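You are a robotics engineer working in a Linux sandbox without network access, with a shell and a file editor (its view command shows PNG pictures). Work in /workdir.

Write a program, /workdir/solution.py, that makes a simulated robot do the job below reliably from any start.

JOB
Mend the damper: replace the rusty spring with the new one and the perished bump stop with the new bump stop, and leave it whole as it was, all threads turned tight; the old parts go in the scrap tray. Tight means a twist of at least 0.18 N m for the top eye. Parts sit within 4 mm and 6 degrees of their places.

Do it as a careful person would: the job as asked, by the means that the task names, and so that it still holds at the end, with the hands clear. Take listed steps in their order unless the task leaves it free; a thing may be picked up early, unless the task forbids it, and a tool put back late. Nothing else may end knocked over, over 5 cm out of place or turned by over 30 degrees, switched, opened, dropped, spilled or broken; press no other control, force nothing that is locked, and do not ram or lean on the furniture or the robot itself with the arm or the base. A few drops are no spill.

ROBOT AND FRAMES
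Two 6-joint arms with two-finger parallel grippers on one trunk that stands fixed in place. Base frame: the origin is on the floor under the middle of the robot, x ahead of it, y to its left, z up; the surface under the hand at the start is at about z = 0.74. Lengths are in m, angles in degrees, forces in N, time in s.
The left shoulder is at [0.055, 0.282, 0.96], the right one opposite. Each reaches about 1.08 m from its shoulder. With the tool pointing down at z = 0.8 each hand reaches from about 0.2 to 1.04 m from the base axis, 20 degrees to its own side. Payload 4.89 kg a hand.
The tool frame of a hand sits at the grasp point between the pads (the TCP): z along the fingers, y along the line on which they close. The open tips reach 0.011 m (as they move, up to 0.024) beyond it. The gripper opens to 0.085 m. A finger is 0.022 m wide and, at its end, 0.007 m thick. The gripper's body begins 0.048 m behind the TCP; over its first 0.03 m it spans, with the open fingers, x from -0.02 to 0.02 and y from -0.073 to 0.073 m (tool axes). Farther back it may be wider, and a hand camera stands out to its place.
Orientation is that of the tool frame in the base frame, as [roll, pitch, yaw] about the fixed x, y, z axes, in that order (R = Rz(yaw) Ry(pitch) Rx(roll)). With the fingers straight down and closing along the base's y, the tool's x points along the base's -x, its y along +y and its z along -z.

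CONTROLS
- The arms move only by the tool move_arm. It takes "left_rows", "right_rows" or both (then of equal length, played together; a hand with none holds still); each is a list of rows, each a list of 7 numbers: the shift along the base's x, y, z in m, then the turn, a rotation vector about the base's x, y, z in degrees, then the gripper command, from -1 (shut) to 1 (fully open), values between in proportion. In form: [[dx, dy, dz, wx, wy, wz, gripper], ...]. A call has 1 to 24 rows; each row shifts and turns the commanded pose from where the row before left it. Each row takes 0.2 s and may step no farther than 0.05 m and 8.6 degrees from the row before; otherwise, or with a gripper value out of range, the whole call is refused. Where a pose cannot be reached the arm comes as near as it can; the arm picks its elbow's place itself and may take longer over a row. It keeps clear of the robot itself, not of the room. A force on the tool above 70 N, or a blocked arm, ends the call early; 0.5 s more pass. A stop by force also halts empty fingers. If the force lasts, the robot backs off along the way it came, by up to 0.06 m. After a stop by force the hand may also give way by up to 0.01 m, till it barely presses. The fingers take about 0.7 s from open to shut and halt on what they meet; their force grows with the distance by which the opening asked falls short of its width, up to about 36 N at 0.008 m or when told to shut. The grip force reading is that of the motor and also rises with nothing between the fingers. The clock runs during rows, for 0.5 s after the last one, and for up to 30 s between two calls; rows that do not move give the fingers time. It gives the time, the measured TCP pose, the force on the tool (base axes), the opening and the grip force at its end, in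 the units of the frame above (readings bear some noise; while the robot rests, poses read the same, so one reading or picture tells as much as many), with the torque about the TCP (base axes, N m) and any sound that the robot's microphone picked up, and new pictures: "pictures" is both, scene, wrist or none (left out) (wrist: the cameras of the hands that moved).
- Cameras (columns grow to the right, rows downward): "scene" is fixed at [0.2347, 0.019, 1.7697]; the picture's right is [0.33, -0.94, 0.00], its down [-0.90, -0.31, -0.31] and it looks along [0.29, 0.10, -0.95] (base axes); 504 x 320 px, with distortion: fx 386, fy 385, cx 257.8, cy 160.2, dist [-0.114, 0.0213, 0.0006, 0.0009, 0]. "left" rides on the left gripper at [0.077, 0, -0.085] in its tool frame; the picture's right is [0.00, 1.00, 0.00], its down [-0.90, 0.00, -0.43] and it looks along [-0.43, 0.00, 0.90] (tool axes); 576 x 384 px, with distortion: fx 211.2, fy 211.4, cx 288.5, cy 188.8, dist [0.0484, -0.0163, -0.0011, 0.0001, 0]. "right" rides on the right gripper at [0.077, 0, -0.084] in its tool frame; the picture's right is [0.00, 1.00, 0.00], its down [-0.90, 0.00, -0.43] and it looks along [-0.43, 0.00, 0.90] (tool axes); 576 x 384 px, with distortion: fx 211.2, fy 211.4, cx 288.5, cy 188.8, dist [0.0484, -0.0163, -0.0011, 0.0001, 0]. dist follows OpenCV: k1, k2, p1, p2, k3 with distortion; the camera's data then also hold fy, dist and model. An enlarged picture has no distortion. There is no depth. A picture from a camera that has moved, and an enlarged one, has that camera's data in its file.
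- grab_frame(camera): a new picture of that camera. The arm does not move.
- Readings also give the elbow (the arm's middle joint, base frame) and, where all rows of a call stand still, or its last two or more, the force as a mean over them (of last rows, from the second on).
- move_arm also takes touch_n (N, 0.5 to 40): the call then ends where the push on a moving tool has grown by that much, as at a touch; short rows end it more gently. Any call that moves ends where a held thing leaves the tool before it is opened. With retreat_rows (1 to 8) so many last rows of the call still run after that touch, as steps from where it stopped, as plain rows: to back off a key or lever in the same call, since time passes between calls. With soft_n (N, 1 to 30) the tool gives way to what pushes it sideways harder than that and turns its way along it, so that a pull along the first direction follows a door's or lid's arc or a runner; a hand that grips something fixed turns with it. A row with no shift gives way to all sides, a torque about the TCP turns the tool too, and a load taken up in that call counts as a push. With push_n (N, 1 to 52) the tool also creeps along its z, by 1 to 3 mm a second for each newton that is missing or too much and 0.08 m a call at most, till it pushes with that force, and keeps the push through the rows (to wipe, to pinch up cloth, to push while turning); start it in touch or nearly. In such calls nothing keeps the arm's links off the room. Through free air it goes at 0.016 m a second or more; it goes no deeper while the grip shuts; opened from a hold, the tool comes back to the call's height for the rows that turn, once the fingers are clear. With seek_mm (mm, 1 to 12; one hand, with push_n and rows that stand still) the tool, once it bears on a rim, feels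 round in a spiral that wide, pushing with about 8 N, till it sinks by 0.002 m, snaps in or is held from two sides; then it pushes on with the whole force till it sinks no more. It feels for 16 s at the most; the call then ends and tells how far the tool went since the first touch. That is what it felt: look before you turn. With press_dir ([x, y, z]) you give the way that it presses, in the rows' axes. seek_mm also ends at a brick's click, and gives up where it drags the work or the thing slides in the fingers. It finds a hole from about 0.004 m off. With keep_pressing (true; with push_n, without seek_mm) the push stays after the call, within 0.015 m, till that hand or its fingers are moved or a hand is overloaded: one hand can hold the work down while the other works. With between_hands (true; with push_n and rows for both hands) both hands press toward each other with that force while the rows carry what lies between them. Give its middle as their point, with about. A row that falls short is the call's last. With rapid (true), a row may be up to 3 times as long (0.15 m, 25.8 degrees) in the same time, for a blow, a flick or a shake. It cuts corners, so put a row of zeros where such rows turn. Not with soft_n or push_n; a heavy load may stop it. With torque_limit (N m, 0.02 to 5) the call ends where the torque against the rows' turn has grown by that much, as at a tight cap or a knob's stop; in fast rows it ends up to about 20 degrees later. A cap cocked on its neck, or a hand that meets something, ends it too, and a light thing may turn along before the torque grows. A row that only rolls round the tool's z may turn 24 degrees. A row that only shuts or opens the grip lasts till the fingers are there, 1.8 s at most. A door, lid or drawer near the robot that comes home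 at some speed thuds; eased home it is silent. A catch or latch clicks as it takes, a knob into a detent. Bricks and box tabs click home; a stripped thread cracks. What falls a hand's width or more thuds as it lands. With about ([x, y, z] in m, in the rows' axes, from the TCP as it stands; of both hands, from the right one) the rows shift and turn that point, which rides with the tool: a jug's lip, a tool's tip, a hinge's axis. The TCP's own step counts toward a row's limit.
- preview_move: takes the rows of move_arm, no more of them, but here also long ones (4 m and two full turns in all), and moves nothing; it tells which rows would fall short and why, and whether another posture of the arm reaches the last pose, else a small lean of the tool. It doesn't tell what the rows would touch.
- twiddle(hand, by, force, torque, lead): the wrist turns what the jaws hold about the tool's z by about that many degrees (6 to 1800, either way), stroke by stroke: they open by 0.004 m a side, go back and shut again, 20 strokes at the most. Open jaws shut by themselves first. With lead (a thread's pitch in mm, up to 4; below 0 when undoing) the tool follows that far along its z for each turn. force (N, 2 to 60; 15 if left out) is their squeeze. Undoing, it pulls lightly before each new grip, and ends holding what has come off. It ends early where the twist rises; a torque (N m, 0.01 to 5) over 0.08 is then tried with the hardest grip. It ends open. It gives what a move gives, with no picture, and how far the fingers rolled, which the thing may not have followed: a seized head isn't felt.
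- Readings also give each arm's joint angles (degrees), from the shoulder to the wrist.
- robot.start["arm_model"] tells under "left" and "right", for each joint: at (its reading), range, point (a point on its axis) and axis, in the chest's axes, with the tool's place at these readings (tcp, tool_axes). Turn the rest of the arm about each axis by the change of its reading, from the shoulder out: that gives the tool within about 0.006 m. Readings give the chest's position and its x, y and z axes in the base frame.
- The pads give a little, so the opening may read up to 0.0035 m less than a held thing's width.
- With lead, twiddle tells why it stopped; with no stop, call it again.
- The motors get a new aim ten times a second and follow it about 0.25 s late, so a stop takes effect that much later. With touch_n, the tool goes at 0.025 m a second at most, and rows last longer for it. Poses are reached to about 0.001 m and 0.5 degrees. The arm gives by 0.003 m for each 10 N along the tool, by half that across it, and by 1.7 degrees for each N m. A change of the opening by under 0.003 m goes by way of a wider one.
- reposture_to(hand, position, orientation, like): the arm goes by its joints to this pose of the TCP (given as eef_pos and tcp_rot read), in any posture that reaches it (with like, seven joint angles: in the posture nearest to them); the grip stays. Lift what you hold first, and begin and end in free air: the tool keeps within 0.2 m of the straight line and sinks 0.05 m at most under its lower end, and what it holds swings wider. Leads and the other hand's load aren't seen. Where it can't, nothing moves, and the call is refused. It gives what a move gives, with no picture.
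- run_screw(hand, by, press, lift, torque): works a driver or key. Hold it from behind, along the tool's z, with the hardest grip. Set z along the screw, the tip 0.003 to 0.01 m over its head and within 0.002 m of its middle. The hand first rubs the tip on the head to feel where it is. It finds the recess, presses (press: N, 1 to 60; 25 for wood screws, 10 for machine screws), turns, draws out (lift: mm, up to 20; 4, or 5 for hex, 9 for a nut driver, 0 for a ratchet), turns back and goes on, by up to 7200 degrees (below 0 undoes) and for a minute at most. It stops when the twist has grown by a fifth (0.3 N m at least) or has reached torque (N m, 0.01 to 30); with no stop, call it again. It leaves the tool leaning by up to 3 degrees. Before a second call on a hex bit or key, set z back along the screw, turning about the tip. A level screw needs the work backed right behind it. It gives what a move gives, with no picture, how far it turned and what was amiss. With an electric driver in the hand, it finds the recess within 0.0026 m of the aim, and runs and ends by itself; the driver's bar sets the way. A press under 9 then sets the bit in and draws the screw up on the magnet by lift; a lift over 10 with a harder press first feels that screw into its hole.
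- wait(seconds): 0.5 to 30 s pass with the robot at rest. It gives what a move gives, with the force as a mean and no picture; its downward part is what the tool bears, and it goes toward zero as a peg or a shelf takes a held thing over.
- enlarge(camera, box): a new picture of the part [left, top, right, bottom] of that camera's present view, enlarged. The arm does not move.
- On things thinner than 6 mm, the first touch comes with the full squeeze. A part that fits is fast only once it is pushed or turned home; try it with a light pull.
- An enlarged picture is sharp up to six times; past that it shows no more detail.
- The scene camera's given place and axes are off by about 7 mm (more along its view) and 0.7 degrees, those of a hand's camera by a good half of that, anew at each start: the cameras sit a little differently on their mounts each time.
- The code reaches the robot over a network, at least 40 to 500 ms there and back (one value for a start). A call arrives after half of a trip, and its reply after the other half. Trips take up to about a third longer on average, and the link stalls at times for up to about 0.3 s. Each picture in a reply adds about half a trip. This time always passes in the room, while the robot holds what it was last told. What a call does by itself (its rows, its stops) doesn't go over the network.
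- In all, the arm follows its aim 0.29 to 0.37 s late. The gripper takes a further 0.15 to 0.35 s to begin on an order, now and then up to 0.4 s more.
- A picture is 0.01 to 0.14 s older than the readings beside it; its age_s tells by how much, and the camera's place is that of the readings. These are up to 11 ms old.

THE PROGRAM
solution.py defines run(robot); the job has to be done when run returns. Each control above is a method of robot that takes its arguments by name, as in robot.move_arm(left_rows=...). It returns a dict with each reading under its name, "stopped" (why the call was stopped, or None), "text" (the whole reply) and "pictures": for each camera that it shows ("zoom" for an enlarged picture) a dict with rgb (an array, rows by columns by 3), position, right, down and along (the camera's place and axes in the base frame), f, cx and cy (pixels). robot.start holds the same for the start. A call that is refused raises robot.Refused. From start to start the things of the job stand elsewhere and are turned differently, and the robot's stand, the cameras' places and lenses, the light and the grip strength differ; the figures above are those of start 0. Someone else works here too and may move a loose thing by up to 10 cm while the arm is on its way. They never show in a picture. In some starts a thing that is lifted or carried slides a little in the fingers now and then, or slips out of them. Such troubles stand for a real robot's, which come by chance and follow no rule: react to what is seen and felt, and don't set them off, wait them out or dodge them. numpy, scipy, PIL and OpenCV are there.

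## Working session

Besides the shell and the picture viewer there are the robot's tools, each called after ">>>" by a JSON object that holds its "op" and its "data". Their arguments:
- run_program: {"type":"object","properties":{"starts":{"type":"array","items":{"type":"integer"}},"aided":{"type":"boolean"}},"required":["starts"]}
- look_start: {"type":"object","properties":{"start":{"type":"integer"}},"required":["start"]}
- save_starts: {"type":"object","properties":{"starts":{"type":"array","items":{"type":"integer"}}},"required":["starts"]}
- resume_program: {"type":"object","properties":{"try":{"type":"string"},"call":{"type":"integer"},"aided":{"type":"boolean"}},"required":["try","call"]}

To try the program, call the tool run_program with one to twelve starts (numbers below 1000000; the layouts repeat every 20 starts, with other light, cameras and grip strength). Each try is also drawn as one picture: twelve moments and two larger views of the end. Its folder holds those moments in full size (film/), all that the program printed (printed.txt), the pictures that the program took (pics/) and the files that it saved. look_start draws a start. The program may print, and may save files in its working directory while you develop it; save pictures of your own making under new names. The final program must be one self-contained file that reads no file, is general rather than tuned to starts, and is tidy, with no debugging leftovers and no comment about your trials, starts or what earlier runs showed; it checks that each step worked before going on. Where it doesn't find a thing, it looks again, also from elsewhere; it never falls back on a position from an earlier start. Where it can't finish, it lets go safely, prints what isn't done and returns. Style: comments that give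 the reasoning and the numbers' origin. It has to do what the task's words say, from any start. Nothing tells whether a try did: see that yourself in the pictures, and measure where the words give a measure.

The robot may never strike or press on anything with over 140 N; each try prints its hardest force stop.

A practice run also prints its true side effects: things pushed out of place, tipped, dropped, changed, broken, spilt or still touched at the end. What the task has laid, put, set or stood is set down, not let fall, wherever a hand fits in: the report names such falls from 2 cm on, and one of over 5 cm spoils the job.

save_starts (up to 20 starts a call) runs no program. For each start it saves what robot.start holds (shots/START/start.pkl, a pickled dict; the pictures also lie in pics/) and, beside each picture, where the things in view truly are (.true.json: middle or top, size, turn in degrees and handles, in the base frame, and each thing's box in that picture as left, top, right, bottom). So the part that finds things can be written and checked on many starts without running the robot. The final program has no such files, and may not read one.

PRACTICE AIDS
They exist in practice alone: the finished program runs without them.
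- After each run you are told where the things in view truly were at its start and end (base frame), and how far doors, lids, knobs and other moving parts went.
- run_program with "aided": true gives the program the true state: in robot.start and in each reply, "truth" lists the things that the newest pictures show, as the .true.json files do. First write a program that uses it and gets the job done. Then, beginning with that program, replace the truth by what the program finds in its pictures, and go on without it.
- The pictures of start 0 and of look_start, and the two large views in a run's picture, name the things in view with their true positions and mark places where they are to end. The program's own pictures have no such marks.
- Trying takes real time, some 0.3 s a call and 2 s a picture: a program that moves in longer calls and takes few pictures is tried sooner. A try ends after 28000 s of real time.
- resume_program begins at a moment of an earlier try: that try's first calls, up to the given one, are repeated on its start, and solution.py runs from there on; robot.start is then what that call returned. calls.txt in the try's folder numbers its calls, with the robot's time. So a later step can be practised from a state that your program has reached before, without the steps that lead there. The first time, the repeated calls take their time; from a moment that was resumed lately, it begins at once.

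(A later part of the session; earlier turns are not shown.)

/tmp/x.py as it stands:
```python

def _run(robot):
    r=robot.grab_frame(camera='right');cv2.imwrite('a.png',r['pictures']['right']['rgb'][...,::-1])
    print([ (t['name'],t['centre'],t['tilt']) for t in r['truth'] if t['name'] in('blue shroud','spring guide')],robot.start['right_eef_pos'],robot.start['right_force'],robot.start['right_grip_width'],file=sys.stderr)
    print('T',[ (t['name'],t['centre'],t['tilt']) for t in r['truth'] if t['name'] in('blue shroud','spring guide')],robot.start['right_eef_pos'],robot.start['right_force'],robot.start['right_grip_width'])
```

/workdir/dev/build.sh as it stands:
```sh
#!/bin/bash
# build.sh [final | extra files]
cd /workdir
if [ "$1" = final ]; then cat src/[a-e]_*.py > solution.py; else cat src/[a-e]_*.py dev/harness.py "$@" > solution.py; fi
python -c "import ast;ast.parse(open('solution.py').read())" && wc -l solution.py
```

>>> {"op": "run_program", "data": {"starts": [141,144,145,146,147,148,149,150,151,152,153,154], "aided": true}}

```text
start 141: the program ran to its end; ended at 934 s after 489 calls; force stops 0; side effects: none; picture: runs/037_start141/film.png
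truly, at the start (base frame, m): new bump stop middle [0.45, -0.007, 0.75], turned -125.0 degrees; new spring middle [0.658, -0.013, 0.799], turned -31.0 degrees; blue shroud middle [0.555, -0.065, 0.893], turned -90.0 degrees; top eye middle [0.555, -0.065, 0.952], turned -90.0 degrees; rusty spring middle [0.555, -0.065, 0.861], turned -90.0 degrees; scrap top [0.524, 0.112, 0.744], turned -87.0 degrees
truly, at the end (base frame, m): new bump stop middle [0.555, -0.066, 0.885], turned -96.0 degrees; new spring middle [0.554, -0.065, 0.861], turned 103.0 degrees; spring guide middle [0.554, -0.065, 0.92], turned -177.0 degrees; blue shroud middle [0.555, -0.066, 0.893], turned -178.0 degrees; top eye middle [0.555, -0.065, 0.952], turned 91.0 degrees; rusty spring middle [0.516, 0.115, 0.761], turned 93.0 degrees; perished bump stop middle [0.604, 0.114, 0.754], turned -64.0 degrees; scrap top [0.524, 0.112, 0.744], turned -87.0 degrees; rubber bush middle [0.475, -0.465, 0.751], turned -90.0 degrees; rubber bush middle [0.475, -0.405, 0.751], turned -90.0 degrees; head nut middle [0.49, 0.44, 0.749], turned -90.0 degrees; head nut middle [0.49, 0.39, 0.749], turned -90.0 degrees; rubber bush middle [0.533, -0.465, 0.751], turned -90.0 degrees; head nut middle [0.49, 0.34, 0.749], turned -90.0 degrees; rubber bush middle [0.533, -0.405, 0.751], turned -90.0 degrees; wheel hub middle [0.525, -0.595, 0.768], turned -90.0 degrees
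The damper is mended and the old parts are in the tray.

start 144: the program ran to its end; ended at 923 s after 497 calls; force stops 0; side effects: none; picture: runs/037_start144/film.png
truly, at the start (base frame, m): new bump stop middle [0.48, -0.027, 0.75], turned -72.0 degrees; new spring middle [0.585, -0.181, 0.799], turned 180.0 degrees; blue shroud middle [0.555, 0.035, 0.893], turned -90.0 degrees; top eye middle [0.555, 0.035, 0.952], turned -90.0 degrees; rusty spring middle [0.555, 0.035, 0.861], turned -90.0 degrees; scrap top [0.526, 0.168, 0.744], turned -61.0 degrees; scrap tray middle [0.526, 0.168, 0.755], turned -61.0 degrees
truly, at the end (base frame, m): new spring middle [0.555, 0.034, 0.861], turned -47.0 degrees; blue shroud middle [0.555, 0.034, 0.893], turned 179.0 degrees; top eye middle [0.555, 0.035, 0.952], turned 90.0 degrees; rusty spring middle [0.502, 0.16, 0.761], turned 120.0 degrees; perished bump stop middle [0.586, 0.201, 0.754], turned -16.0 degrees; scrap top [0.526, 0.168, 0.744], turned -61.0 degrees; head nut middle [0.49, 0.44, 0.749], turned -90.0 degrees; wheel hub middle [0.525, -0.495, 0.768], turned -90.0 degrees; head nut middle [0.49, 0.49, 0.749], turned -90.0 degrees; rubber bush middle [0.475, -0.365, 0.751], turned -90.0 degrees; head nut middle [0.49, 0.39, 0.749], turned -90.0 degrees; head nut middle [0.49, 0.54, 0.749], turned -90.0 degrees; plug cap middle [0.555, 0.4, 0.764], turned -90.0 degrees; rubber bush middle [0.475, -0.305, 0.751], turned -90.0 degrees; rubber bush middle [0.533, -0.365, 0.751], turned -90.0 degrees; hollow dowel middle [0.555, 0.465, 0.748], turned -90.0 degrees
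The damper is mended and the old parts are in the tray.

start 145: the program ran to its end; ended at 1052 s after 567 calls; force stops 0; side effects: none; picture: runs/037_start145/film.png
truly, at the start (base frame, m): new bump stop middle [0.747, 0.038, 0.75], turned 26.0 degrees; new spring middle [0.64, -0.193, 0.799], turned -42.0 degrees; blue shroud middle [0.655, -0.015, 0.893], turned -90.0 degrees; top eye middle [0.655, -0.015, 0.952], turned -90.0 degrees; rusty spring middle [0.655, -0.015, 0.861], turned -90.0 degrees; scrap top [0.592, 0.156, 0.744], turned -100.0 degrees
truly, at the end (base frame, m): new bump stop middle [0.655, -0.015, 0.885], turned 68.0 degrees; new spring middle [0.655, -0.015, 0.861], turned 92.0 degrees; spring guide middle [0.655, -0.015, 0.92], turned -168.0 degrees; blue shroud middle [0.654, -0.014, 0.893], turned -174.0 degrees; top eye middle [0.655, -0.015, 0.952], turned -91.0 degrees; rusty spring middle [0.568, 0.164, 0.761], turned 80.0 degrees; perished bump stop middle [0.66, 0.143, 0.754], turned -145.0 degrees; scrap top [0.592, 0.156, 0.744], turned -100.0 degrees; rubber bush middle [0.575, -0.415, 0.751], turned -90.0 degrees; head nut middle [0.59, 0.44, 0.749], turned -90.0 degrees; head nut middle [0.59, 0.49, 0.749], turned -90.0 degrees; rubber bush middle [0.575, -0.355, 0.751], turned -90.0 degrees; head nut middle [0.59, 0.39, 0.749], turned -90.0 degrees; head nut middle [0.59, 0.34, 0.749], turned -90.0 degrees; wheel hub middle [0.625, -0.545, 0.768], turned -90.0 degrees; rubber bush middle [0.633, -0.415, 0.751], turned -90.0 degrees
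The damper is mended and the old parts are in the tray.

start 146: the program ran to its end; ended at 1121 s after 502 calls; force stops 0; side effects: none; picture: runs/037_start146/film.png
truly, at the start (base frame, m): new bump stop middle [0.701, 0.041, 0.75], turned 10.0 degrees; new spring middle [0.687, -0.239, 0.799], turned -157.0 degrees; blue shroud middle [0.605, -0.015, 0.893], turned -90.0 degrees; top eye middle [0.605, -0.015, 0.952], turned -90.0 degrees; rusty spring middle [0.605, -0.015, 0.861], turned -90.0 degrees; scrap top [0.533, 0.132, 0.744], turned -68.0 degrees
truly, at the end (base frame, m): new bump stop middle [0.605, -0.015, 0.885], turned -167.0 degrees; new spring middle [0.605, -0.016, 0.861], turned -19.0 degrees; spring guide middle [0.605, -0.016, 0.92], turned -178.0 degrees; blue shroud middle [0.606, -0.016, 0.893], turned 179.0 degrees; top eye middle [0.605, -0.015, 0.952], turned 91.0 degrees; rusty spring middle [0.514, 0.117, 0.761], turned 112.0 degrees; perished bump stop middle [0.596, 0.157, 0.754], turned -22.0 degrees; scrap top [0.533, 0.132, 0.744], turned -68.0 degrees; rubber bush middle [0.525, -0.415, 0.751], turned -90.0 degrees; head nut middle [0.54, 0.44, 0.749], turned -90.0 degrees; head nut middle [0.54, 0.49, 0.749], turned -90.0 degrees; rubber bush middle [0.525, -0.355, 0.751], turned -90.0 degrees; head nut middle [0.54, 0.39, 0.749], turned -90.0 degrees; wheel hub middle [0.575, -0.545, 0.768], turned -90.0 degrees; head nut middle [0.54, 0.34, 0.749], turned -90.0 degrees; rubber bush middle [0.583, -0.415, 0.751], turned -90.0 degrees
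The damper is mended and the old parts are in the tray.

start 147: the program ran to its end; ended at 983 s after 509 calls; force stops 0; side effects: none; picture: runs/037_start147/film.png
truly, at the start (base frame, m): new bump stop middle [0.768, -0.043, 0.75], turned 10.0 degrees; new spring middle [0.589, -0.116, 0.799], turned -21.0 degrees; blue shroud middle [0.655, -0.015, 0.893], turned -90.0 degrees; top eye middle [0.655, -0.015, 0.952], turned -90.0 degrees; rusty spring middle [0.655, -0.015, 0.861], turned -90.0 degrees; scrap top [0.61, 0.143, 0.744], turned -86.0 degrees
truly, at the end (base frame, m): new bump stop middle [0.655, -0.015, 0.885], turned 68.0 degrees; new spring middle [0.655, -0.015, 0.861], turned 115.0 degrees; spring guide middle [0.655, -0.016, 0.92], turned -178.0 degrees; blue shroud middle [0.656, -0.014, 0.893], turned 179.0 degrees; top eye middle [0.655, -0.015, 0.952], turned 91.0 degrees; rusty spring middle [0.587, 0.146, 0.761], turned 94.0 degrees; perished bump stop middle [0.679, 0.147, 0.754], turned -41.0 degrees; scrap top [0.61, 0.143, 0.744], turned -86.0 degrees; head nut middle [0.59, 0.44, 0.749], turned -90.0 degrees; head nut middle [0.59, 0.49, 0.749], turned -90.0 degrees; rubber bush middle [0.575, -0.355, 0.751], turned -90.0 degrees; head nut middle [0.59, 0.39, 0.749], turned -90.0 degrees; head nut middle [0.59, 0.34, 0.749], turned -90.0 degrees; wheel hub middle [0.625, -0.545, 0.768], turned -90.0 degrees; rubber bush middle [0.633, -0.355, 0.751], turned -90.0 degrees; hollow dowel middle [0.655, 0.475, 0.748], turned -90.0 degrees
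The damper is mended and the old parts are in the tray.

start 148: the program ran to its end; ended at 918 s after 458 calls; force stops 0; side effects: none; picture: runs/037_start148/film.png
truly, at the start (base frame, m): new bump stop middle [0.612, -0.147, 0.75], turned -156.0 degrees; new spring middle [0.712, -0.162, 0.799], turned -157.0 degrees; blue shroud middle [0.605, -0.015, 0.893], turned -90.0 degrees; top eye middle [0.605, -0.015, 0.952], turned -90.0 degrees; rusty spring middle [0.605, -0.015, 0.861], turned -90.0 degrees; scrap top [0.525, 0.174, 0.744], turned -85.0 degrees; scrap tray middle [0.525, 0.174, 0.755], turned -85.0 degrees; plug cap middle [0.605, 0.35, 0.764], turned -90.0 degrees; head nut middle [0.54, 0.34, 0.749], turned -90.0 degrees; rubber bush middle [0.525, -0.355, 0.751], turned -90.0 degrees; rubber bush middle [0.583, -0.355, 0.751], turned -90.0 degrees; head nut middle [0.54, 0.39, 0.749], turned -90.0 degrees; wheel bearing middle [0.645, -0.35, 0.745], turned -90.0 degrees; reed valve middle [0.685, 0.385, 0.771], turned -90.0 degrees; rubber bush middle [0.525, -0.415, 0.751], turned -90.0 degrees
truly, at the end (base frame, m): new bump stop middle [0.606, -0.015, 0.885], turned -22.0 degrees; new spring middle [0.606, -0.016, 0.861], turned -22.0 degrees; spring guide middle [0.605, -0.015, 0.92], turned -154.0 degrees; blue shroud middle [0.606, -0.015, 0.893], turned -180.0 degrees; top eye middle [0.605, -0.015, 0.952], turned 90.0 degrees; rusty spring middle [0.501, 0.175, 0.761], turned 96.0 degrees; perished bump stop middle [0.594, 0.18, 0.754], turned -39.0 degrees; scrap top [0.525, 0.174, 0.744], turned -85.0 degrees; rubber bush middle [0.525, -0.415, 0.751], turned -90.0 degrees; head nut middle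 [0.54, 0.44, 0.749], turned -90.0 degrees; head nut middle [0.54, 0.49, 0.749], turned -90.0 degrees; head nut middle [0.54, 0.39, 0.749], turned -90.0 degrees; rubber bush middle [0.525, -0.355, 0.751], turned -90.0 degrees; wheel hub middle [0.575, -0.545, 0.768], turned -90.0 degrees; head nut middle [0.54, 0.34, 0.749], turned -90.0 degrees; rubber bush middle [0.583, -0.415, 0.751], turned -90.0 degrees
The damper is mended and the old parts are in the tray.

start 149: the program ran to its end; ended at 1252 s after 592 calls; force stops 0; side effects: none; picture: runs/037_start149/film.png
truly, at the start (base frame, m): new bump stop middle [0.46, 0.003, 0.75], turned 163.0 degrees; new spring middle [0.403, -0.022, 0.799], turned 20.0 degrees; blue shroud middle [0.555, 0.035, 0.893], turned -90.0 degrees; top eye middle [0.555, 0.035, 0.952], turned -90.0 degrees; rusty spring middle [0.555, 0.035, 0.861], turned -90.0 degrees; scrap top [0.532, 0.179, 0.744], turned -107.0 degrees; plug cap middle [0.555, 0.4, 0.764], turned -90.0 degrees; reed valve middle [0.635, 0.435, 0.771], turned -90.0 degrees; head nut middle [0.49, 0.39, 0.749], turned -90.0 degrees
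truly, at the end (base frame, m): new bump stop middle [0.554, 0.035, 0.885], turned -139.0 degrees; new spring middle [0.555, 0.036, 0.861], turned 162.0 degrees; spring guide middle [0.555, 0.035, 0.92], turned -159.0 degrees; blue shroud middle [0.555, 0.036, 0.893], turned 33.0 degrees; top eye middle [0.555, 0.035, 0.952], turned 91.0 degrees; rusty spring middle [0.506, 0.179, 0.761], turned 73.0 degrees; perished bump stop middle [0.598, 0.158, 0.754], turned -152.0 degrees; scrap top [0.532, 0.179, 0.744], turned -107.0 degrees; head nut middle [0.49, 0.44, 0.749], turned -90.0 degrees; head nut middle [0.49, 0.49, 0.749], turned -90.0 degrees; wheel hub middle [0.525, -0.495, 0.768], turned -90.0 degrees; head nut middle [0.49, 0.39, 0.749], turned -90.0 degrees; rubber bush middle [0.475, -0.365, 0.751], turned -90.0 degrees; plug cap middle [0.555, 0.4, 0.764], turned -90.0 degrees; rubber bush middle [0.475, -0.305, 0.751], turned -90.0 degrees; hollow dowel middle [0.555, 0.465, 0.748], turned -90.0 degrees
the shroud slipped out of the fingers.
the top eye is no longer where it was.
The damper is mended and the old parts are in the tray.

start 150: the program ran to its end; ended at 945 s after 485 calls; force stops 0; side effects: none; picture: runs/037_start150/film.png
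truly, at the start (base frame, m): new bump stop middle [0.541, -0.071, 0.75], turned -85.0 degrees; new spring middle [0.646, -0.207, 0.799], turned -30.0 degrees; blue shroud middle [0.655, -0.115, 0.893], turned -90.0 degrees; top eye middle [0.655, -0.115, 0.952], turned -90.0 degrees; rusty spring middle [0.655, -0.115, 0.861], turned -90.0 degrees; scrap top [0.66, 0.082, 0.744], turned -83.0 degrees; rubber bush middle [0.575, -0.455, 0.751], turned -90.0 degrees; rubber bush middle [0.633, -0.455, 0.751], turned -90.0 degrees; rubber bush middle [0.575, -0.515, 0.751], turned -90.0 degrees; rubber bush middle [0.633, -0.515, 0.751], turned -90.0 degrees; wheel bearing middle [0.695, -0.45, 0.745], turned -90.0 degrees
truly, at the end (base frame, m): new spring middle [0.654, -0.115, 0.861], turned 105.0 degrees; blue shroud middle [0.655, -0.114, 0.893], turned -176.0 degrees; top eye middle [0.655, -0.115, 0.952], turned 89.0 degrees; rusty spring middle [0.635, 0.083, 0.761], turned 97.0 degrees; perished bump stop middle [0.731, 0.09, 0.754], turned -38.0 degrees; scrap top [0.66, 0.082, 0.744], turned -83.0 degrees; rubber bush middle [0.575, -0.455, 0.751], turned -90.0 degrees; rubber bush middle [0.575, -0.515, 0.751], turned -90.0 degrees; head nut middle [0.59, 0.39, 0.749], turned -90.0 degrees; head nut middle [0.59, 0.34, 0.749], turned -90.0 degrees; rubber bush middle [0.633, -0.455, 0.751], turned -90.0 degrees; rubber bush middle [0.633, -0.515, 0.751], turned -90.0 degrees; head nut middle [0.59, 0.29, 0.749], turned -90.0 degrees; hollow dowel middle [0.655, 0.375, 0.748], turned -90.0 degrees; wheel hub middle [0.625, -0.645, 0.768], turned -90.0 degrees; head nut middle [0.59, 0.24, 0.749], turned -90.0 degrees
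The damper is mended and the old parts are in the tray.

start 151: the program ran to its end; ended at 988 s after 554 calls; force stops 0; side effects: none; picture: runs/037_start151/film.png
truly, at the start (base frame, m): new bump stop middle [0.466, -0.17, 0.75], turned -140.0 degrees; new spring middle [0.525, -0.181, 0.799], turned 179.0 degrees; blue shroud middle [0.605, -0.115, 0.893], turned -90.0 degrees; top eye middle [0.605, -0.115, 0.952], turned -90.0 degrees; rusty spring middle [0.605, -0.115, 0.861], turned -90.0 degrees; scrap top [0.52, 0.057, 0.744], turned -84.0 degrees; plug cap middle [0.605, 0.25, 0.764], turned -90.0 degrees; reed valve middle [0.685, 0.285, 0.771], turned -90.0 degrees; head nut middle [0.54, 0.24, 0.749], turned -90.0 degrees; rubber bush middle [0.583, -0.455, 0.751], turned -90.0 degrees; spark plug middle [0.685, 0.355, 0.794], turned -90.0 degrees; rubber bush middle [0.525, -0.455, 0.751], turned -90.0 degrees; head nut middle [0.54, 0.29, 0.749], turned -90.0 degrees; wheel bearing middle [0.645, -0.45, 0.745], turned -90.0 degrees; hollow dowel middle [0.605, 0.315, 0.748], turned -90.0 degrees; spacer tube middle [0.645, -0.515, 0.757], turned -90.0 degrees
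truly, at the end (base frame, m): new bump stop middle [0.605, -0.115, 0.885], turned -26.0 degrees; new spring middle [0.605, -0.115, 0.861], turned -47.0 degrees; spring guide middle [0.605, -0.114, 0.92], turned -178.0 degrees; blue shroud middle [0.605, -0.114, 0.893], turned -178.0 degrees; top eye middle [0.605, -0.115, 0.952], turned 90.0 degrees; rusty spring middle [0.494, 0.06, 0.761], turned 96.0 degrees; perished bump stop middle [0.588, 0.065, 0.754], turned -38.0 degrees; scrap top [0.52, 0.057, 0.744], turned -84.0 degrees; rubber bush middle [0.525, -0.455, 0.751], turned -90.0 degrees; rubber bush middle [0.525, -0.515, 0.751], turned -90.0 degrees; head nut middle [0.54, 0.39, 0.749], turned -90.0 degrees; head nut middle [0.54, 0.34, 0.749], turned -90.0 degrees; rubber bush middle [0.583, -0.455, 0.751], turned -90.0 degrees; rubber bush middle [0.583, -0.515, 0.751], turned -90.0 degrees; head nut middle [0.54, 0.29, 0.749], turned -90.0 degrees; hollow dowel middle [0.605, 0.375, 0.748], turned -90.0 degrees
The damper is mended and the old parts are in the tray.

start 152: the program ran to its end; ended at 1001 s after 515 calls; force stops 0; side effects: none; picture: runs/037_start152/film.png
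truly, at the start (base frame, m): new bump stop middle [0.743, -0.043, 0.75], turned -98.0 degrees; new spring middle [0.471, -0.123, 0.799], turned -50.0 degrees; blue shroud middle [0.605, -0.065, 0.893], turned -90.0 degrees; top eye middle [0.605, -0.065, 0.952], turned -90.0 degrees; rusty spring middle [0.605, -0.065, 0.861], turned -90.0 degrees; scrap top [0.673, 0.088, 0.744], turned -115.0 degrees; plug cap middle [0.605, 0.3, 0.764], turned -90.0 degrees; head nut middle [0.54, 0.29, 0.749], turned -90.0 degrees
truly, at the end (base frame, m): new bump stop middle [0.605, -0.066, 0.885], turned -82.0 degrees; new spring middle [0.605, -0.066, 0.861], turned 88.0 degrees; spring guide middle [0.605, -0.065, 0.92], turned -164.0 degrees; blue shroud middle [0.604, -0.065, 0.893], turned 97.0 degrees; top eye middle [0.605, -0.065, 0.952], turned 89.0 degrees; rusty spring middle [0.654, 0.103, 0.761], turned 66.0 degrees; perished bump stop middle [0.736, 0.058, 0.754], turned -159.0 degrees; scrap top [0.673, 0.088, 0.744], turned -115.0 degrees; rubber bush middle [0.525, -0.465, 0.751], turned -90.0 degrees; rubber bush middle [0.525, -0.405, 0.751], turned -90.0 degrees; head nut middle [0.54, 0.44, 0.749], turned -90.0 degrees; head nut middle [0.54, 0.39, 0.749], turned -90.0 degrees; head nut middle [0.54, 0.34, 0.749], turned -90.0 degrees; rubber bush middle [0.583, -0.465, 0.751], turned -90.0 degrees; rubber bush middle [0.583, -0.405, 0.751], turned -90.0 degrees; wheel hub middle [0.575, -0.595, 0.768], turned -90.0 degrees
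the shroud is no longer where it was.
The damper is mended and the old parts are in the tray.

start 153: the program ran to its end; ended at 1077 s after 492 calls; force stops 0; side effects: none; picture: runs/037_start153/film.png
truly, at the start (base frame, m): new bump stop middle [0.657, -0.171, 0.75], turned -23.0 degrees; new spring middle [0.592, 0.069, 0.799], turned -126.0 degrees; blue shroud middle [0.655, 0.035, 0.893], turned -90.0 degrees; top eye middle [0.655, 0.035, 0.952], turned -90.0 degrees; rusty spring middle [0.655, 0.035, 0.861], turned -90.0 degrees; scrap top [0.691, 0.2, 0.744], turned -67.0 degrees
truly, at the end (base frame, m): new spring middle [0.655, 0.035, 0.861], turned 21.0 degrees; blue shroud middle [0.655, 0.034, 0.893], turned 178.0 degrees; top eye middle [0.655, 0.035, 0.952], turned 90.0 degrees; rusty spring middle [0.667, 0.197, 0.761], turned 113.0 degrees; perished bump stop middle [0.756, 0.228, 0.754], turned -21.0 degrees; scrap top [0.691, 0.2, 0.744], turned -67.0 degrees; rubber bush middle [0.575, -0.365, 0.751], turned -90.0 degrees; head nut middle [0.59, 0.44, 0.749], turned -90.0 degrees; head nut middle [0.59, 0.49, 0.749], turned -90.0 degrees; head nut middle [0.59, 0.39, 0.749], turned -90.0 degrees; head nut middle [0.59, 0.54, 0.749], turned -90.0 degrees; wheel hub middle [0.625, -0.495, 0.768], turned -90.0 degrees; rubber bush middle [0.575, -0.305, 0.751], turned -90.0 degrees; rubber bush middle [0.633, -0.365, 0.751], turned -90.0 degrees; plug cap middle [0.655, 0.4, 0.764], turned -90.0 degrees; hollow dowel middle [0.655, 0.465, 0.748], turned -90.0 degrees
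The damper is mended and the old parts are in the tray.

start 154: the program ran to its end; ended at 936 s after 540 calls; force stops 0; side effects: none; picture: runs/037_start154/film.png
truly, at the start (base frame, m): new bump stop middle [0.669, -0.076, 0.75], turned 108.0 degrees; new spring middle [0.613, 0.007, 0.799], turned -96.0 degrees; blue shroud middle [0.555, 0.035, 0.893], turned -90.0 degrees; top eye middle [0.555, 0.035, 0.952], turned -90.0 degrees; rusty spring middle [0.555, 0.035, 0.861], turned -90.0 degrees; scrap top [0.555, 0.21, 0.744], turned -71.0 degrees
truly, at the end (base frame, m): new bump stop middle [0.555, 0.034, 0.885], turned 167.0 degrees; new spring middle [0.555, 0.035, 0.861], turned 86.0 degrees; blue shroud middle [0.555, 0.035, 0.893], turned -177.0 degrees; top eye middle [0.555, 0.035, 0.952], turned 89.0 degrees; rusty spring middle [0.535, 0.197, 0.761], turned 109.0 degrees; perished bump stop middle [0.62, 0.233, 0.754], turned -26.0 degrees; scrap top [0.555, 0.21, 0.744], turned -71.0 degrees; head nut middle [0.49, 0.44, 0.749], turned -90.0 degrees; head nut middle [0.49, 0.49, 0.749], turned -90.0 degrees; wheel hub middle [0.525, -0.495, 0.768], turned -90.0 degrees; rubber bush middle [0.475, -0.365, 0.751], turned -90.0 degrees; head nut middle [0.49, 0.39, 0.749], turned -90.0 degrees; head nut middle [0.49, 0.54, 0.749], turned -90.0 degrees; plug cap middle [0.555, 0.4, 0.764], turned -90.0 degrees; rubber bush middle [0.475, -0.305, 0.751], turned -90.0 degrees; rubber bush middle [0.533, -0.365, 0.751], turned -90.0 degrees
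The damper is mended and the old parts are in the tray.
```

```bash
cd /workdir; cp -r src dev/src_v4; echo "SEED=11;DROPS={'top eye':[0,1],'shroud':[0,1],'spring guide':[0,1],'new spring':[1],'new bump stop':[1]};STOP_AFTER=None" > /tmp/x.py; dev/build.sh /tmp/x.py dev/drops.py
```

```text
1662 solution.py
```

>>> {"op": "run_program", "data": {"starts": [155,156,157,158,159,160,161,162], "aided": true}}

```text
start 155: the program ran to its end; ended at 1809 s after 1018 calls; force stops 0; side effects: dp eye was dropped, not set down; dp spring was dropped, not set down; dp shroud was dropped, not set down; picture: runs/038_start155/film.png
truly, at the start (base frame, m): new bump stop middle [0.487, -0.165, 0.75], turned 89.0 degrees; new spring middle [0.505, -0.073, 0.799], turned -135.0 degrees; blue shroud middle [0.555, 0.035, 0.893], turned -90.0 degrees; top eye middle [0.555, 0.035, 0.952], turned -90.0 degrees; rusty spring middle [0.555, 0.035, 0.861], turned -90.0 degrees; scrap top [0.537, 0.244, 0.744], turned -112.0 degrees; plug cap middle [0.555, 0.4, 0.764], turned -90.0 degrees; head nut middle [0.49, 0.39, 0.749], turned -90.0 degrees; scrap tray middle [0.537, 0.244, 0.755], turned -112.0 degrees; head nut middle [0.49, 0.44, 0.749], turned -90.0 degrees
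truly, at the end (base frame, m): new spring middle [0.554, 0.035, 0.861], turned -162.0 degrees; spring guide middle [0.555, 0.034, 0.92], turned -113.0 degrees; blue shroud middle [0.556, 0.034, 0.893], turned -16.0 degrees; top eye middle [0.555, 0.035, 0.952], turned 91.0 degrees; rusty spring middle [0.518, 0.258, 0.761], turned 68.0 degrees; perished bump stop middle [0.602, 0.218, 0.754], turned -157.0 degrees; scrap top [0.537, 0.244, 0.744], turned -112.0 degrees; head nut middle [0.49, 0.44, 0.749], turned -90.0 degrees; head nut middle [0.49, 0.49, 0.749], turned -90.0 degrees; wheel hub middle [0.525, -0.495, 0.768], turned -90.0 degrees; rubber bush middle [0.475, -0.365, 0.751], turned -90.0 degrees; head nut middle [0.49, 0.39, 0.749], turned -90.0 degrees; head nut middle [0.49, 0.54, 0.749], turned -90.0 degrees; plug cap middle [0.555, 0.4, 0.764], turned -90.0 degrees; rubber bush middle [0.475, -0.305, 0.751], turned -90.0 degrees; rubber bush middle [0.533, -0.365, 0.751], turned -90.0 degrees
gers.
the right hand met something 6 mm early.
the right hand has no room for the new bump stop.
the new spring was dropped.
the spring guide was dropped.
the shroud was dropped.
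the top eye was dropped.
The damper is mended and the old parts are in the tray.

start 156: the program ran to its end; ended at 1967 s after 1063 calls; force stops 0; side effects: dp eye was dropped, not set down; dp shroud was dropped, not set down; dp spring was dropped, not set down; picture: runs/038_start156/film.png
truly, at the start (base frame, m): new bump stop middle [0.571, -0.181, 0.75], turned -117.0 degrees; new spring middle [0.652, -0.042, 0.799], turned 147.0 degrees; blue shroud middle [0.555, 0.035, 0.893], turned -90.0 degrees; top eye middle [0.555, 0.035, 0.952], turned -90.0 degrees; rusty spring middle [0.555, 0.035, 0.861], turned -90.0 degrees; scrap top [0.441, 0.191, 0.744], turned -84.0 degrees; scrap tray middle [0.441, 0.191, 0.755], turned -84.0 degrees; plug cap middle [0.555, 0.4, 0.764], turned -90.0 degrees; head nut middle [0.49, 0.39, 0.749], turned -90.0 degrees
truly, at the end (base frame, m): new bump stop middle [0.555, 0.035, 0.885], turned -23.0 degrees; new spring middle [0.555, 0.034, 0.861], turned 88.0 degrees; spring guide middle [0.555, 0.034, 0.92], turned 32.0 degrees; blue shroud middle [0.555, 0.035, 0.893], turned 17.0 degrees; top eye middle [0.555, 0.035, 0.952], turned -90.0 degrees; rusty spring middle [0.415, 0.194, 0.761], turned 96.0 degrees; perished bump stop middle [0.51, 0.2, 0.754], turned -39.0 degrees; scrap top [0.441, 0.191, 0.744], turned -84.0 degrees; head nut middle [0.49, 0.44, 0.749], turned -90.0 degrees; head nut middle [0.49, 0.49, 0.749], turned -90.0 degrees; wheel hub middle [0.525, -0.495, 0.768], turned -90.0 degrees; head nut middle [0.49, 0.39, 0.749], turned -90.0 degrees; rubber bush middle [0.475, -0.365, 0.751], turned -90.0 degrees; head nut middle [0.49, 0.54, 0.749], turned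 -90.0 degrees; plug cap middle [0.555, 0.4, 0.764], turned -90.0 degrees; rubber bush middle [0.475, -0.305, 0.751], turned -90.0 degrees
dropped.
the right hand has no room for the new bump stop.
the new spring was dropped.
the spring guide was dropped.
the shroud is no longer where it was.
the shroud was dropped.
the top eye was dropped.
The damper is mended and the old parts are in the tray.

start 157: the program ran to its end; ended at 2013 s after 1117 calls; force stops 0; side effects: dp spring was dropped, not set down; dp eye was dropped, not set down; dp shroud was dropped, not set down; picture: runs/038_start157/film.png
truly, at the start (base frame, m): new bump stop middle [0.47, -0.047, 0.75], turned 40.0 degrees; new spring middle [0.563, -0.17, 0.799], turned -179.0 degrees; blue shroud middle [0.555, -0.065, 0.893], turned -90.0 degrees; top eye middle [0.555, -0.065, 0.952], turned -90.0 degrees; rusty spring middle [0.555, -0.065, 0.861], turned -90.0 degrees; scrap top [0.506, 0.114, 0.744], turned -108.0 degrees; plug cap middle [0.555, 0.3, 0.764], turned -90.0 degrees; head nut middle [0.49, 0.29, 0.749], turned -90.0 degrees; reed valve middle [0.635, 0.335, 0.771], turned -90.0 degrees; head nut middle [0.49, 0.34, 0.749], turned -90.0 degrees; spark plug middle [0.635, 0.405, 0.794], turned -90.0 degrees; scrap tray middle [0.506, 0.114, 0.755], turned -108.0 degrees
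truly, at the end (base frame, m): new bump stop middle [0.555, -0.065, 0.885], turned -9.0 degrees; new spring middle [0.555, -0.065, 0.861], turned -23.0 degrees; spring guide middle [0.555, -0.065, 0.92], turned 6.0 degrees; blue shroud middle [0.554, -0.064, 0.893], turned -107.0 degrees; top eye middle [0.555, -0.065, 0.952], turned -91.0 degrees; rusty spring middle [0.48, 0.116, 0.761], turned 72.0 degrees; perished bump stop middle [0.575, 0.092, 0.754], turned -153.0 degrees; scrap top [0.506, 0.114, 0.744], turned -108.0 degrees; rubber bush middle [0.475, -0.465, 0.751], turned -90.0 degrees; rubber bush middle [0.475, -0.405, 0.751], turned -90.0 degrees; head nut middle [0.49, 0.44, 0.749], turned -90.0 degrees; head nut middle [0.49, 0.39, 0.749], turned -90.0 degrees; rubber bush middle [0.533, -0.465, 0.751], turned -90.0 degrees; head nut middle [0.49, 0.34, 0.749], turned -90.0 degrees; rubber bush middle [0.533, -0.405, 0.751], turned -90.0 degrees; wheel hub middle [0.525, -0.595, 0.768], turned -90.0 degrees
e spring guide is no longer where it was.
the spring guide was dropped.
the spring guide is no longer where it was.
the shroud was dropped.
the shroud slipped out of the fingers.
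the top eye was dropped.
The damper is mended and the old parts are in the tray.

start 158: the program ran to its end; ended at 1765 s after 1029 calls; force stops 0; side effects: dp eye was dropped, not set down; dp shroud was dropped, not set down; dp spring was dropped, not set down; picture: runs/038_start158/film.png
truly, at the start (base frame, m): new bump stop middle [0.564, -0.141, 0.75], turned -89.0 degrees; new spring middle [0.666, -0.159, 0.799], turned -153.0 degrees; blue shroud middle [0.605, -0.015, 0.893], turned -90.0 degrees; top eye middle [0.605, -0.015, 0.952], turned -90.0 degrees; rusty spring middle [0.605, -0.015, 0.861], turned -90.0 degrees; scrap top [0.586, 0.187, 0.744], turned -110.0 degrees
truly, at the end (base frame, m): new bump stop middle [0.605, -0.015, 0.885], turned -113.0 degrees; new spring middle [0.606, -0.015, 0.861], turned 141.0 degrees; spring guide middle [0.605, -0.015, 0.92], turned 27.0 degrees; blue shroud middle [0.604, -0.014, 0.893], turned 28.0 degrees; top eye middle [0.605, -0.015, 0.952], turned 90.0 degrees; rusty spring middle [0.575, 0.196, 0.761], turned 70.0 degrees; perished bump stop middle [0.662, 0.158, 0.754], turned -156.0 degrees; scrap top [0.586, 0.187, 0.744], turned -110.0 degrees; rubber bush middle [0.525, -0.415, 0.751], turned -90.0 degrees; head nut middle [0.54, 0.44, 0.749], turned -90.0 degrees; head nut middle [0.54, 0.49, 0.749], turned -90.0 degrees; head nut middle [0.54, 0.39, 0.749], turned -90.0 degrees; rubber bush middle [0.525, -0.355, 0.751], turned -90.0 degrees; wheel hub middle [0.575, -0.545, 0.768], turned -90.0 degrees; head nut middle [0.54, 0.34, 0.749], turned -90.0 degrees; rubber bush middle [0.583, -0.415, 0.751], turned -90.0 degrees
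is no longer where it was.
the new bump stop was dropped.
the new spring was dropped.
the spring guide was dropped.
the shroud was dropped.
the shroud slipped out of the fingers.
the top eye was dropped.
The damper is mended and the old parts are in the tray.

start 159: the program ran to its end; ended at 1981 s after 920 calls; force stops 0; side effects: dp eye was dropped, not set down; dp spring was dropped, not set down; dp shroud was dropped, not set down; picture: runs/038_start159/film.png
truly, at the start (base frame, m): new bump stop middle [0.446, -0.145, 0.75], turned -47.0 degrees; new spring middle [0.605, -0.132, 0.799], turned -26.0 degrees; blue shroud middle [0.605, -0.015, 0.893], turned -90.0 degrees; top eye middle [0.605, -0.015, 0.952], turned -90.0 degrees; rusty spring middle [0.605, -0.015, 0.861], turned -90.0 degrees; scrap top [0.637, 0.14, 0.744], turned -80.0 degrees
truly, at the end (base frame, m): new spring middle [0.605, -0.016, 0.861], turned 155.0 degrees; spring guide middle [0.605, -0.016, 0.92], turned -99.0 degrees; blue shroud middle [0.605, -0.014, 0.893], turned 12.0 degrees; top eye middle [0.605, -0.015, 0.952], turned -90.0 degrees; rusty spring middle [0.612, 0.138, 0.761], turned 100.0 degrees; perished bump stop middle [0.707, 0.151, 0.754], turned -35.0 degrees; scrap top [0.637, 0.14, 0.744], turned -80.0 degrees; rubber bush middle [0.525, -0.415, 0.751], turned -90.0 degrees; head nut middle [0.54, 0.44, 0.749], turned -90.0 degrees; head nut middle [0.54, 0.49, 0.749], turned -90.0 degrees; rubber bush middle [0.525, -0.355, 0.751], turned -90.0 degrees; head nut middle [0.54, 0.39, 0.749], turned -90.0 degrees; wheel hub middle [0.575, -0.545, 0.768], turned -90.0 degrees; head nut middle [0.54, 0.34, 0.749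], turned -90.0 degrees; rubber bush middle [0.583, -0.415, 0.751], turned -90.0 degrees; rubber bush middle [0.583, -0.355, 0.751], turned -90.0 degrees
the new bump stop was dropped.
the new spring was dropped.
the spring guide has been moved.
the top eye has been moved.
the spring guide was dropped.
the shroud was dropped.
the top eye was dropped.
The damper is mended and the old parts are in the tray.

start 160: the program ran to its end; ended at 1976 s after 1020 calls; force stops 0; side effects: dp eye was dropped, not set down; dp spring was dropped, not set down; dp shroud was dropped, not set down; picture: runs/038_start160/film.png
truly, at the start (base frame, m): new bump stop middle [0.585, -0.142, 0.75], turned -4.0 degrees; new spring middle [0.49, 0.062, 0.799], turned 68.0 degrees; blue shroud middle [0.555, 0.085, 0.893], turned -90.0 degrees; top eye middle [0.555, 0.085, 0.952], turned -90.0 degrees; rusty spring middle [0.555, 0.085, 0.861], turned -90.0 degrees; scrap top [0.546, 0.274, 0.744], turned -52.0 degrees; scrap tray middle [0.546, 0.274, 0.755], turned -52.0 degrees; plug cap middle [0.555, 0.45, 0.764], turned -90.0 degrees; head nut middle [0.49, 0.44, 0.749], turned -90.0 degrees
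truly, at the end (base frame, m): new bump stop middle [0.555, 0.085, 0.885], turned -66.0 degrees; new spring middle [0.556, 0.085, 0.861], turned 56.0 degrees; spring guide middle [0.555, 0.085, 0.92], turned 111.0 degrees; blue shroud middle [0.555, 0.085, 0.893], turned 108.0 degrees; top eye middle [0.555, 0.085, 0.952], turned 90.0 degrees; rusty spring middle [0.523, 0.261, 0.761], turned 128.0 degrees; perished bump stop middle [0.601, 0.315, 0.754], turned -7.0 degrees; scrap top [0.546, 0.274, 0.744], turned -52.0 degrees; head nut middle [0.49, 0.44, 0.749], turned -90.0 degrees; head nut middle [0.49, 0.49, 0.749], turned -90.0 degrees; wheel hub middle [0.525, -0.445, 0.768], turned -90.0 degrees; head nut middle [0.49, 0.54, 0.749], turned -90.0 degrees; plug cap middle [0.555, 0.45, 0.764], turned -90.0 degrees; rubber bush middle [0.475, -0.315, 0.751], turned -90.0 degrees; head nut middle [0.49, 0.59, 0.749], turned -90.0 degrees; hollow dowel middle [0.555, 0.515, 0.748], turned -90.0 degrees
dropped.
the right hand has no room for the new bump stop.
the new spring was dropped.
the spring guide was dropped.
the shroud was dropped.
the shroud is no longer where it was.
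the top eye was dropped.
The damper is mended and the old parts are in the tray.

start 161: the program ran to its end; ended at 1155 s after 639 calls; force stops 0; side effects: dp guide on the floor; picture: runs/038_start161/film.png
truly, at the start (base frame, m): new bump stop middle [0.45, -0.007, 0.75], turned -125.0 degrees; new spring middle [0.658, -0.013, 0.799], turned -31.0 degrees; blue shroud middle [0.555, -0.065, 0.893], turned -90.0 degrees; top eye middle [0.555, -0.065, 0.952], turned -90.0 degrees; rusty spring middle [0.555, -0.065, 0.861], turned -90.0 degrees; scrap top [0.524, 0.112, 0.744], turned -87.0 degrees; reed valve middle [0.635, 0.335, 0.771], turned -90.0 degrees; plug cap middle [0.555, 0.3, 0.764], turned -90.0 degrees; spark plug middle [0.635, 0.405, 0.794], turned -90.0 degrees; hollow dowel middle [0.555, 0.365, 0.748], turned -90.0 degrees; head nut middle [0.49, 0.29, 0.749], turned -90.0 degrees; head nut middle [0.49, 0.34, 0.749], turned -90.0 degrees; head nut middle [0.49, 0.39, 0.749], turned -90.0 degrees; hollow dowel middle [0.555, 0.425, 0.748], turned -90.0 degrees; scrap tray middle [0.524, 0.112, 0.755], turned -87.0 degrees
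truly, at the end (base frame, m): 
the new bump stop was dropped.
the new spring was dropped.
the spring guide was dropped.
Stopped: the spring guide is not to be found.
Not done: fit the spring guide; fit the shroud; screw the top eye tight; check the tray.

start 162: the program ran to its end; ended at 1384 s after 835 calls; force stops 0; side effects: none; picture: runs/038_start162/film.png
truly, at the start (base frame, m): new bump stop middle [0.473, -0.261, 0.75], turned -21.0 degrees; new spring middle [0.495, -0.149, 0.799], turned 111.0 degrees; blue shroud middle [0.605, -0.065, 0.893], turned -90.0 degrees; top eye middle [0.605, -0.065, 0.952], turned -90.0 degrees; rusty spring middle [0.605, -0.065, 0.861], turned -90.0 degrees; scrap top [0.547, 0.072, 0.744], turned -75.0 degrees
truly, at the end (base frame, m): new bump stop middle [0.405, -0.326, 0.75], turned 90.0 degrees; new spring middle [0.495, -0.149, 0.799], turned 111.0 degrees; spring guide middle [0.546, -0.32, 0.748], turned 17.0 degrees; blue shroud middle [0.649, -0.304, 0.779], turned 47.0 degrees; top eye middle [0.613, -0.206, 0.761], turned 90.0 degrees; rusty spring middle [0.521, 0.068, 0.761], turned 106.0 degrees; perished bump stop middle [0.612, 0.088, 0.754], turned -30.0 degrees; scrap top [0.547, 0.072, 0.744], turned -75.0 degrees; rubber bush middle [0.525, -0.465, 0.751], turned -90.0 degrees; rubber bush middle [0.525, -0.405, 0.751], turned -90.0 degrees; head nut middle [0.54, 0.44, 0.749], turned -90.0 degrees; head nut middle [0.54, 0.39, 0.749], turned -90.0 degrees; head nut middle [0.54, 0.34, 0.749], turned -90.0 degrees; rubber bush middle [0.583, -0.465, 0.751], turned -90.0 degrees; rubber bush middle [0.583, -0.405, 0.751], turned -90.0 degrees; wheel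 hub middle [0.575, -0.595, 0.768], turned -90.0 degrees
the new bump stop is no longer where it was.
the new bump stop was dropped.
Stopped: dev: too many takes.
Not done: fit the new bump stop; fit the new spring; fit the spring guide; fit the shroud; screw the top eye tight; check the tray.
```

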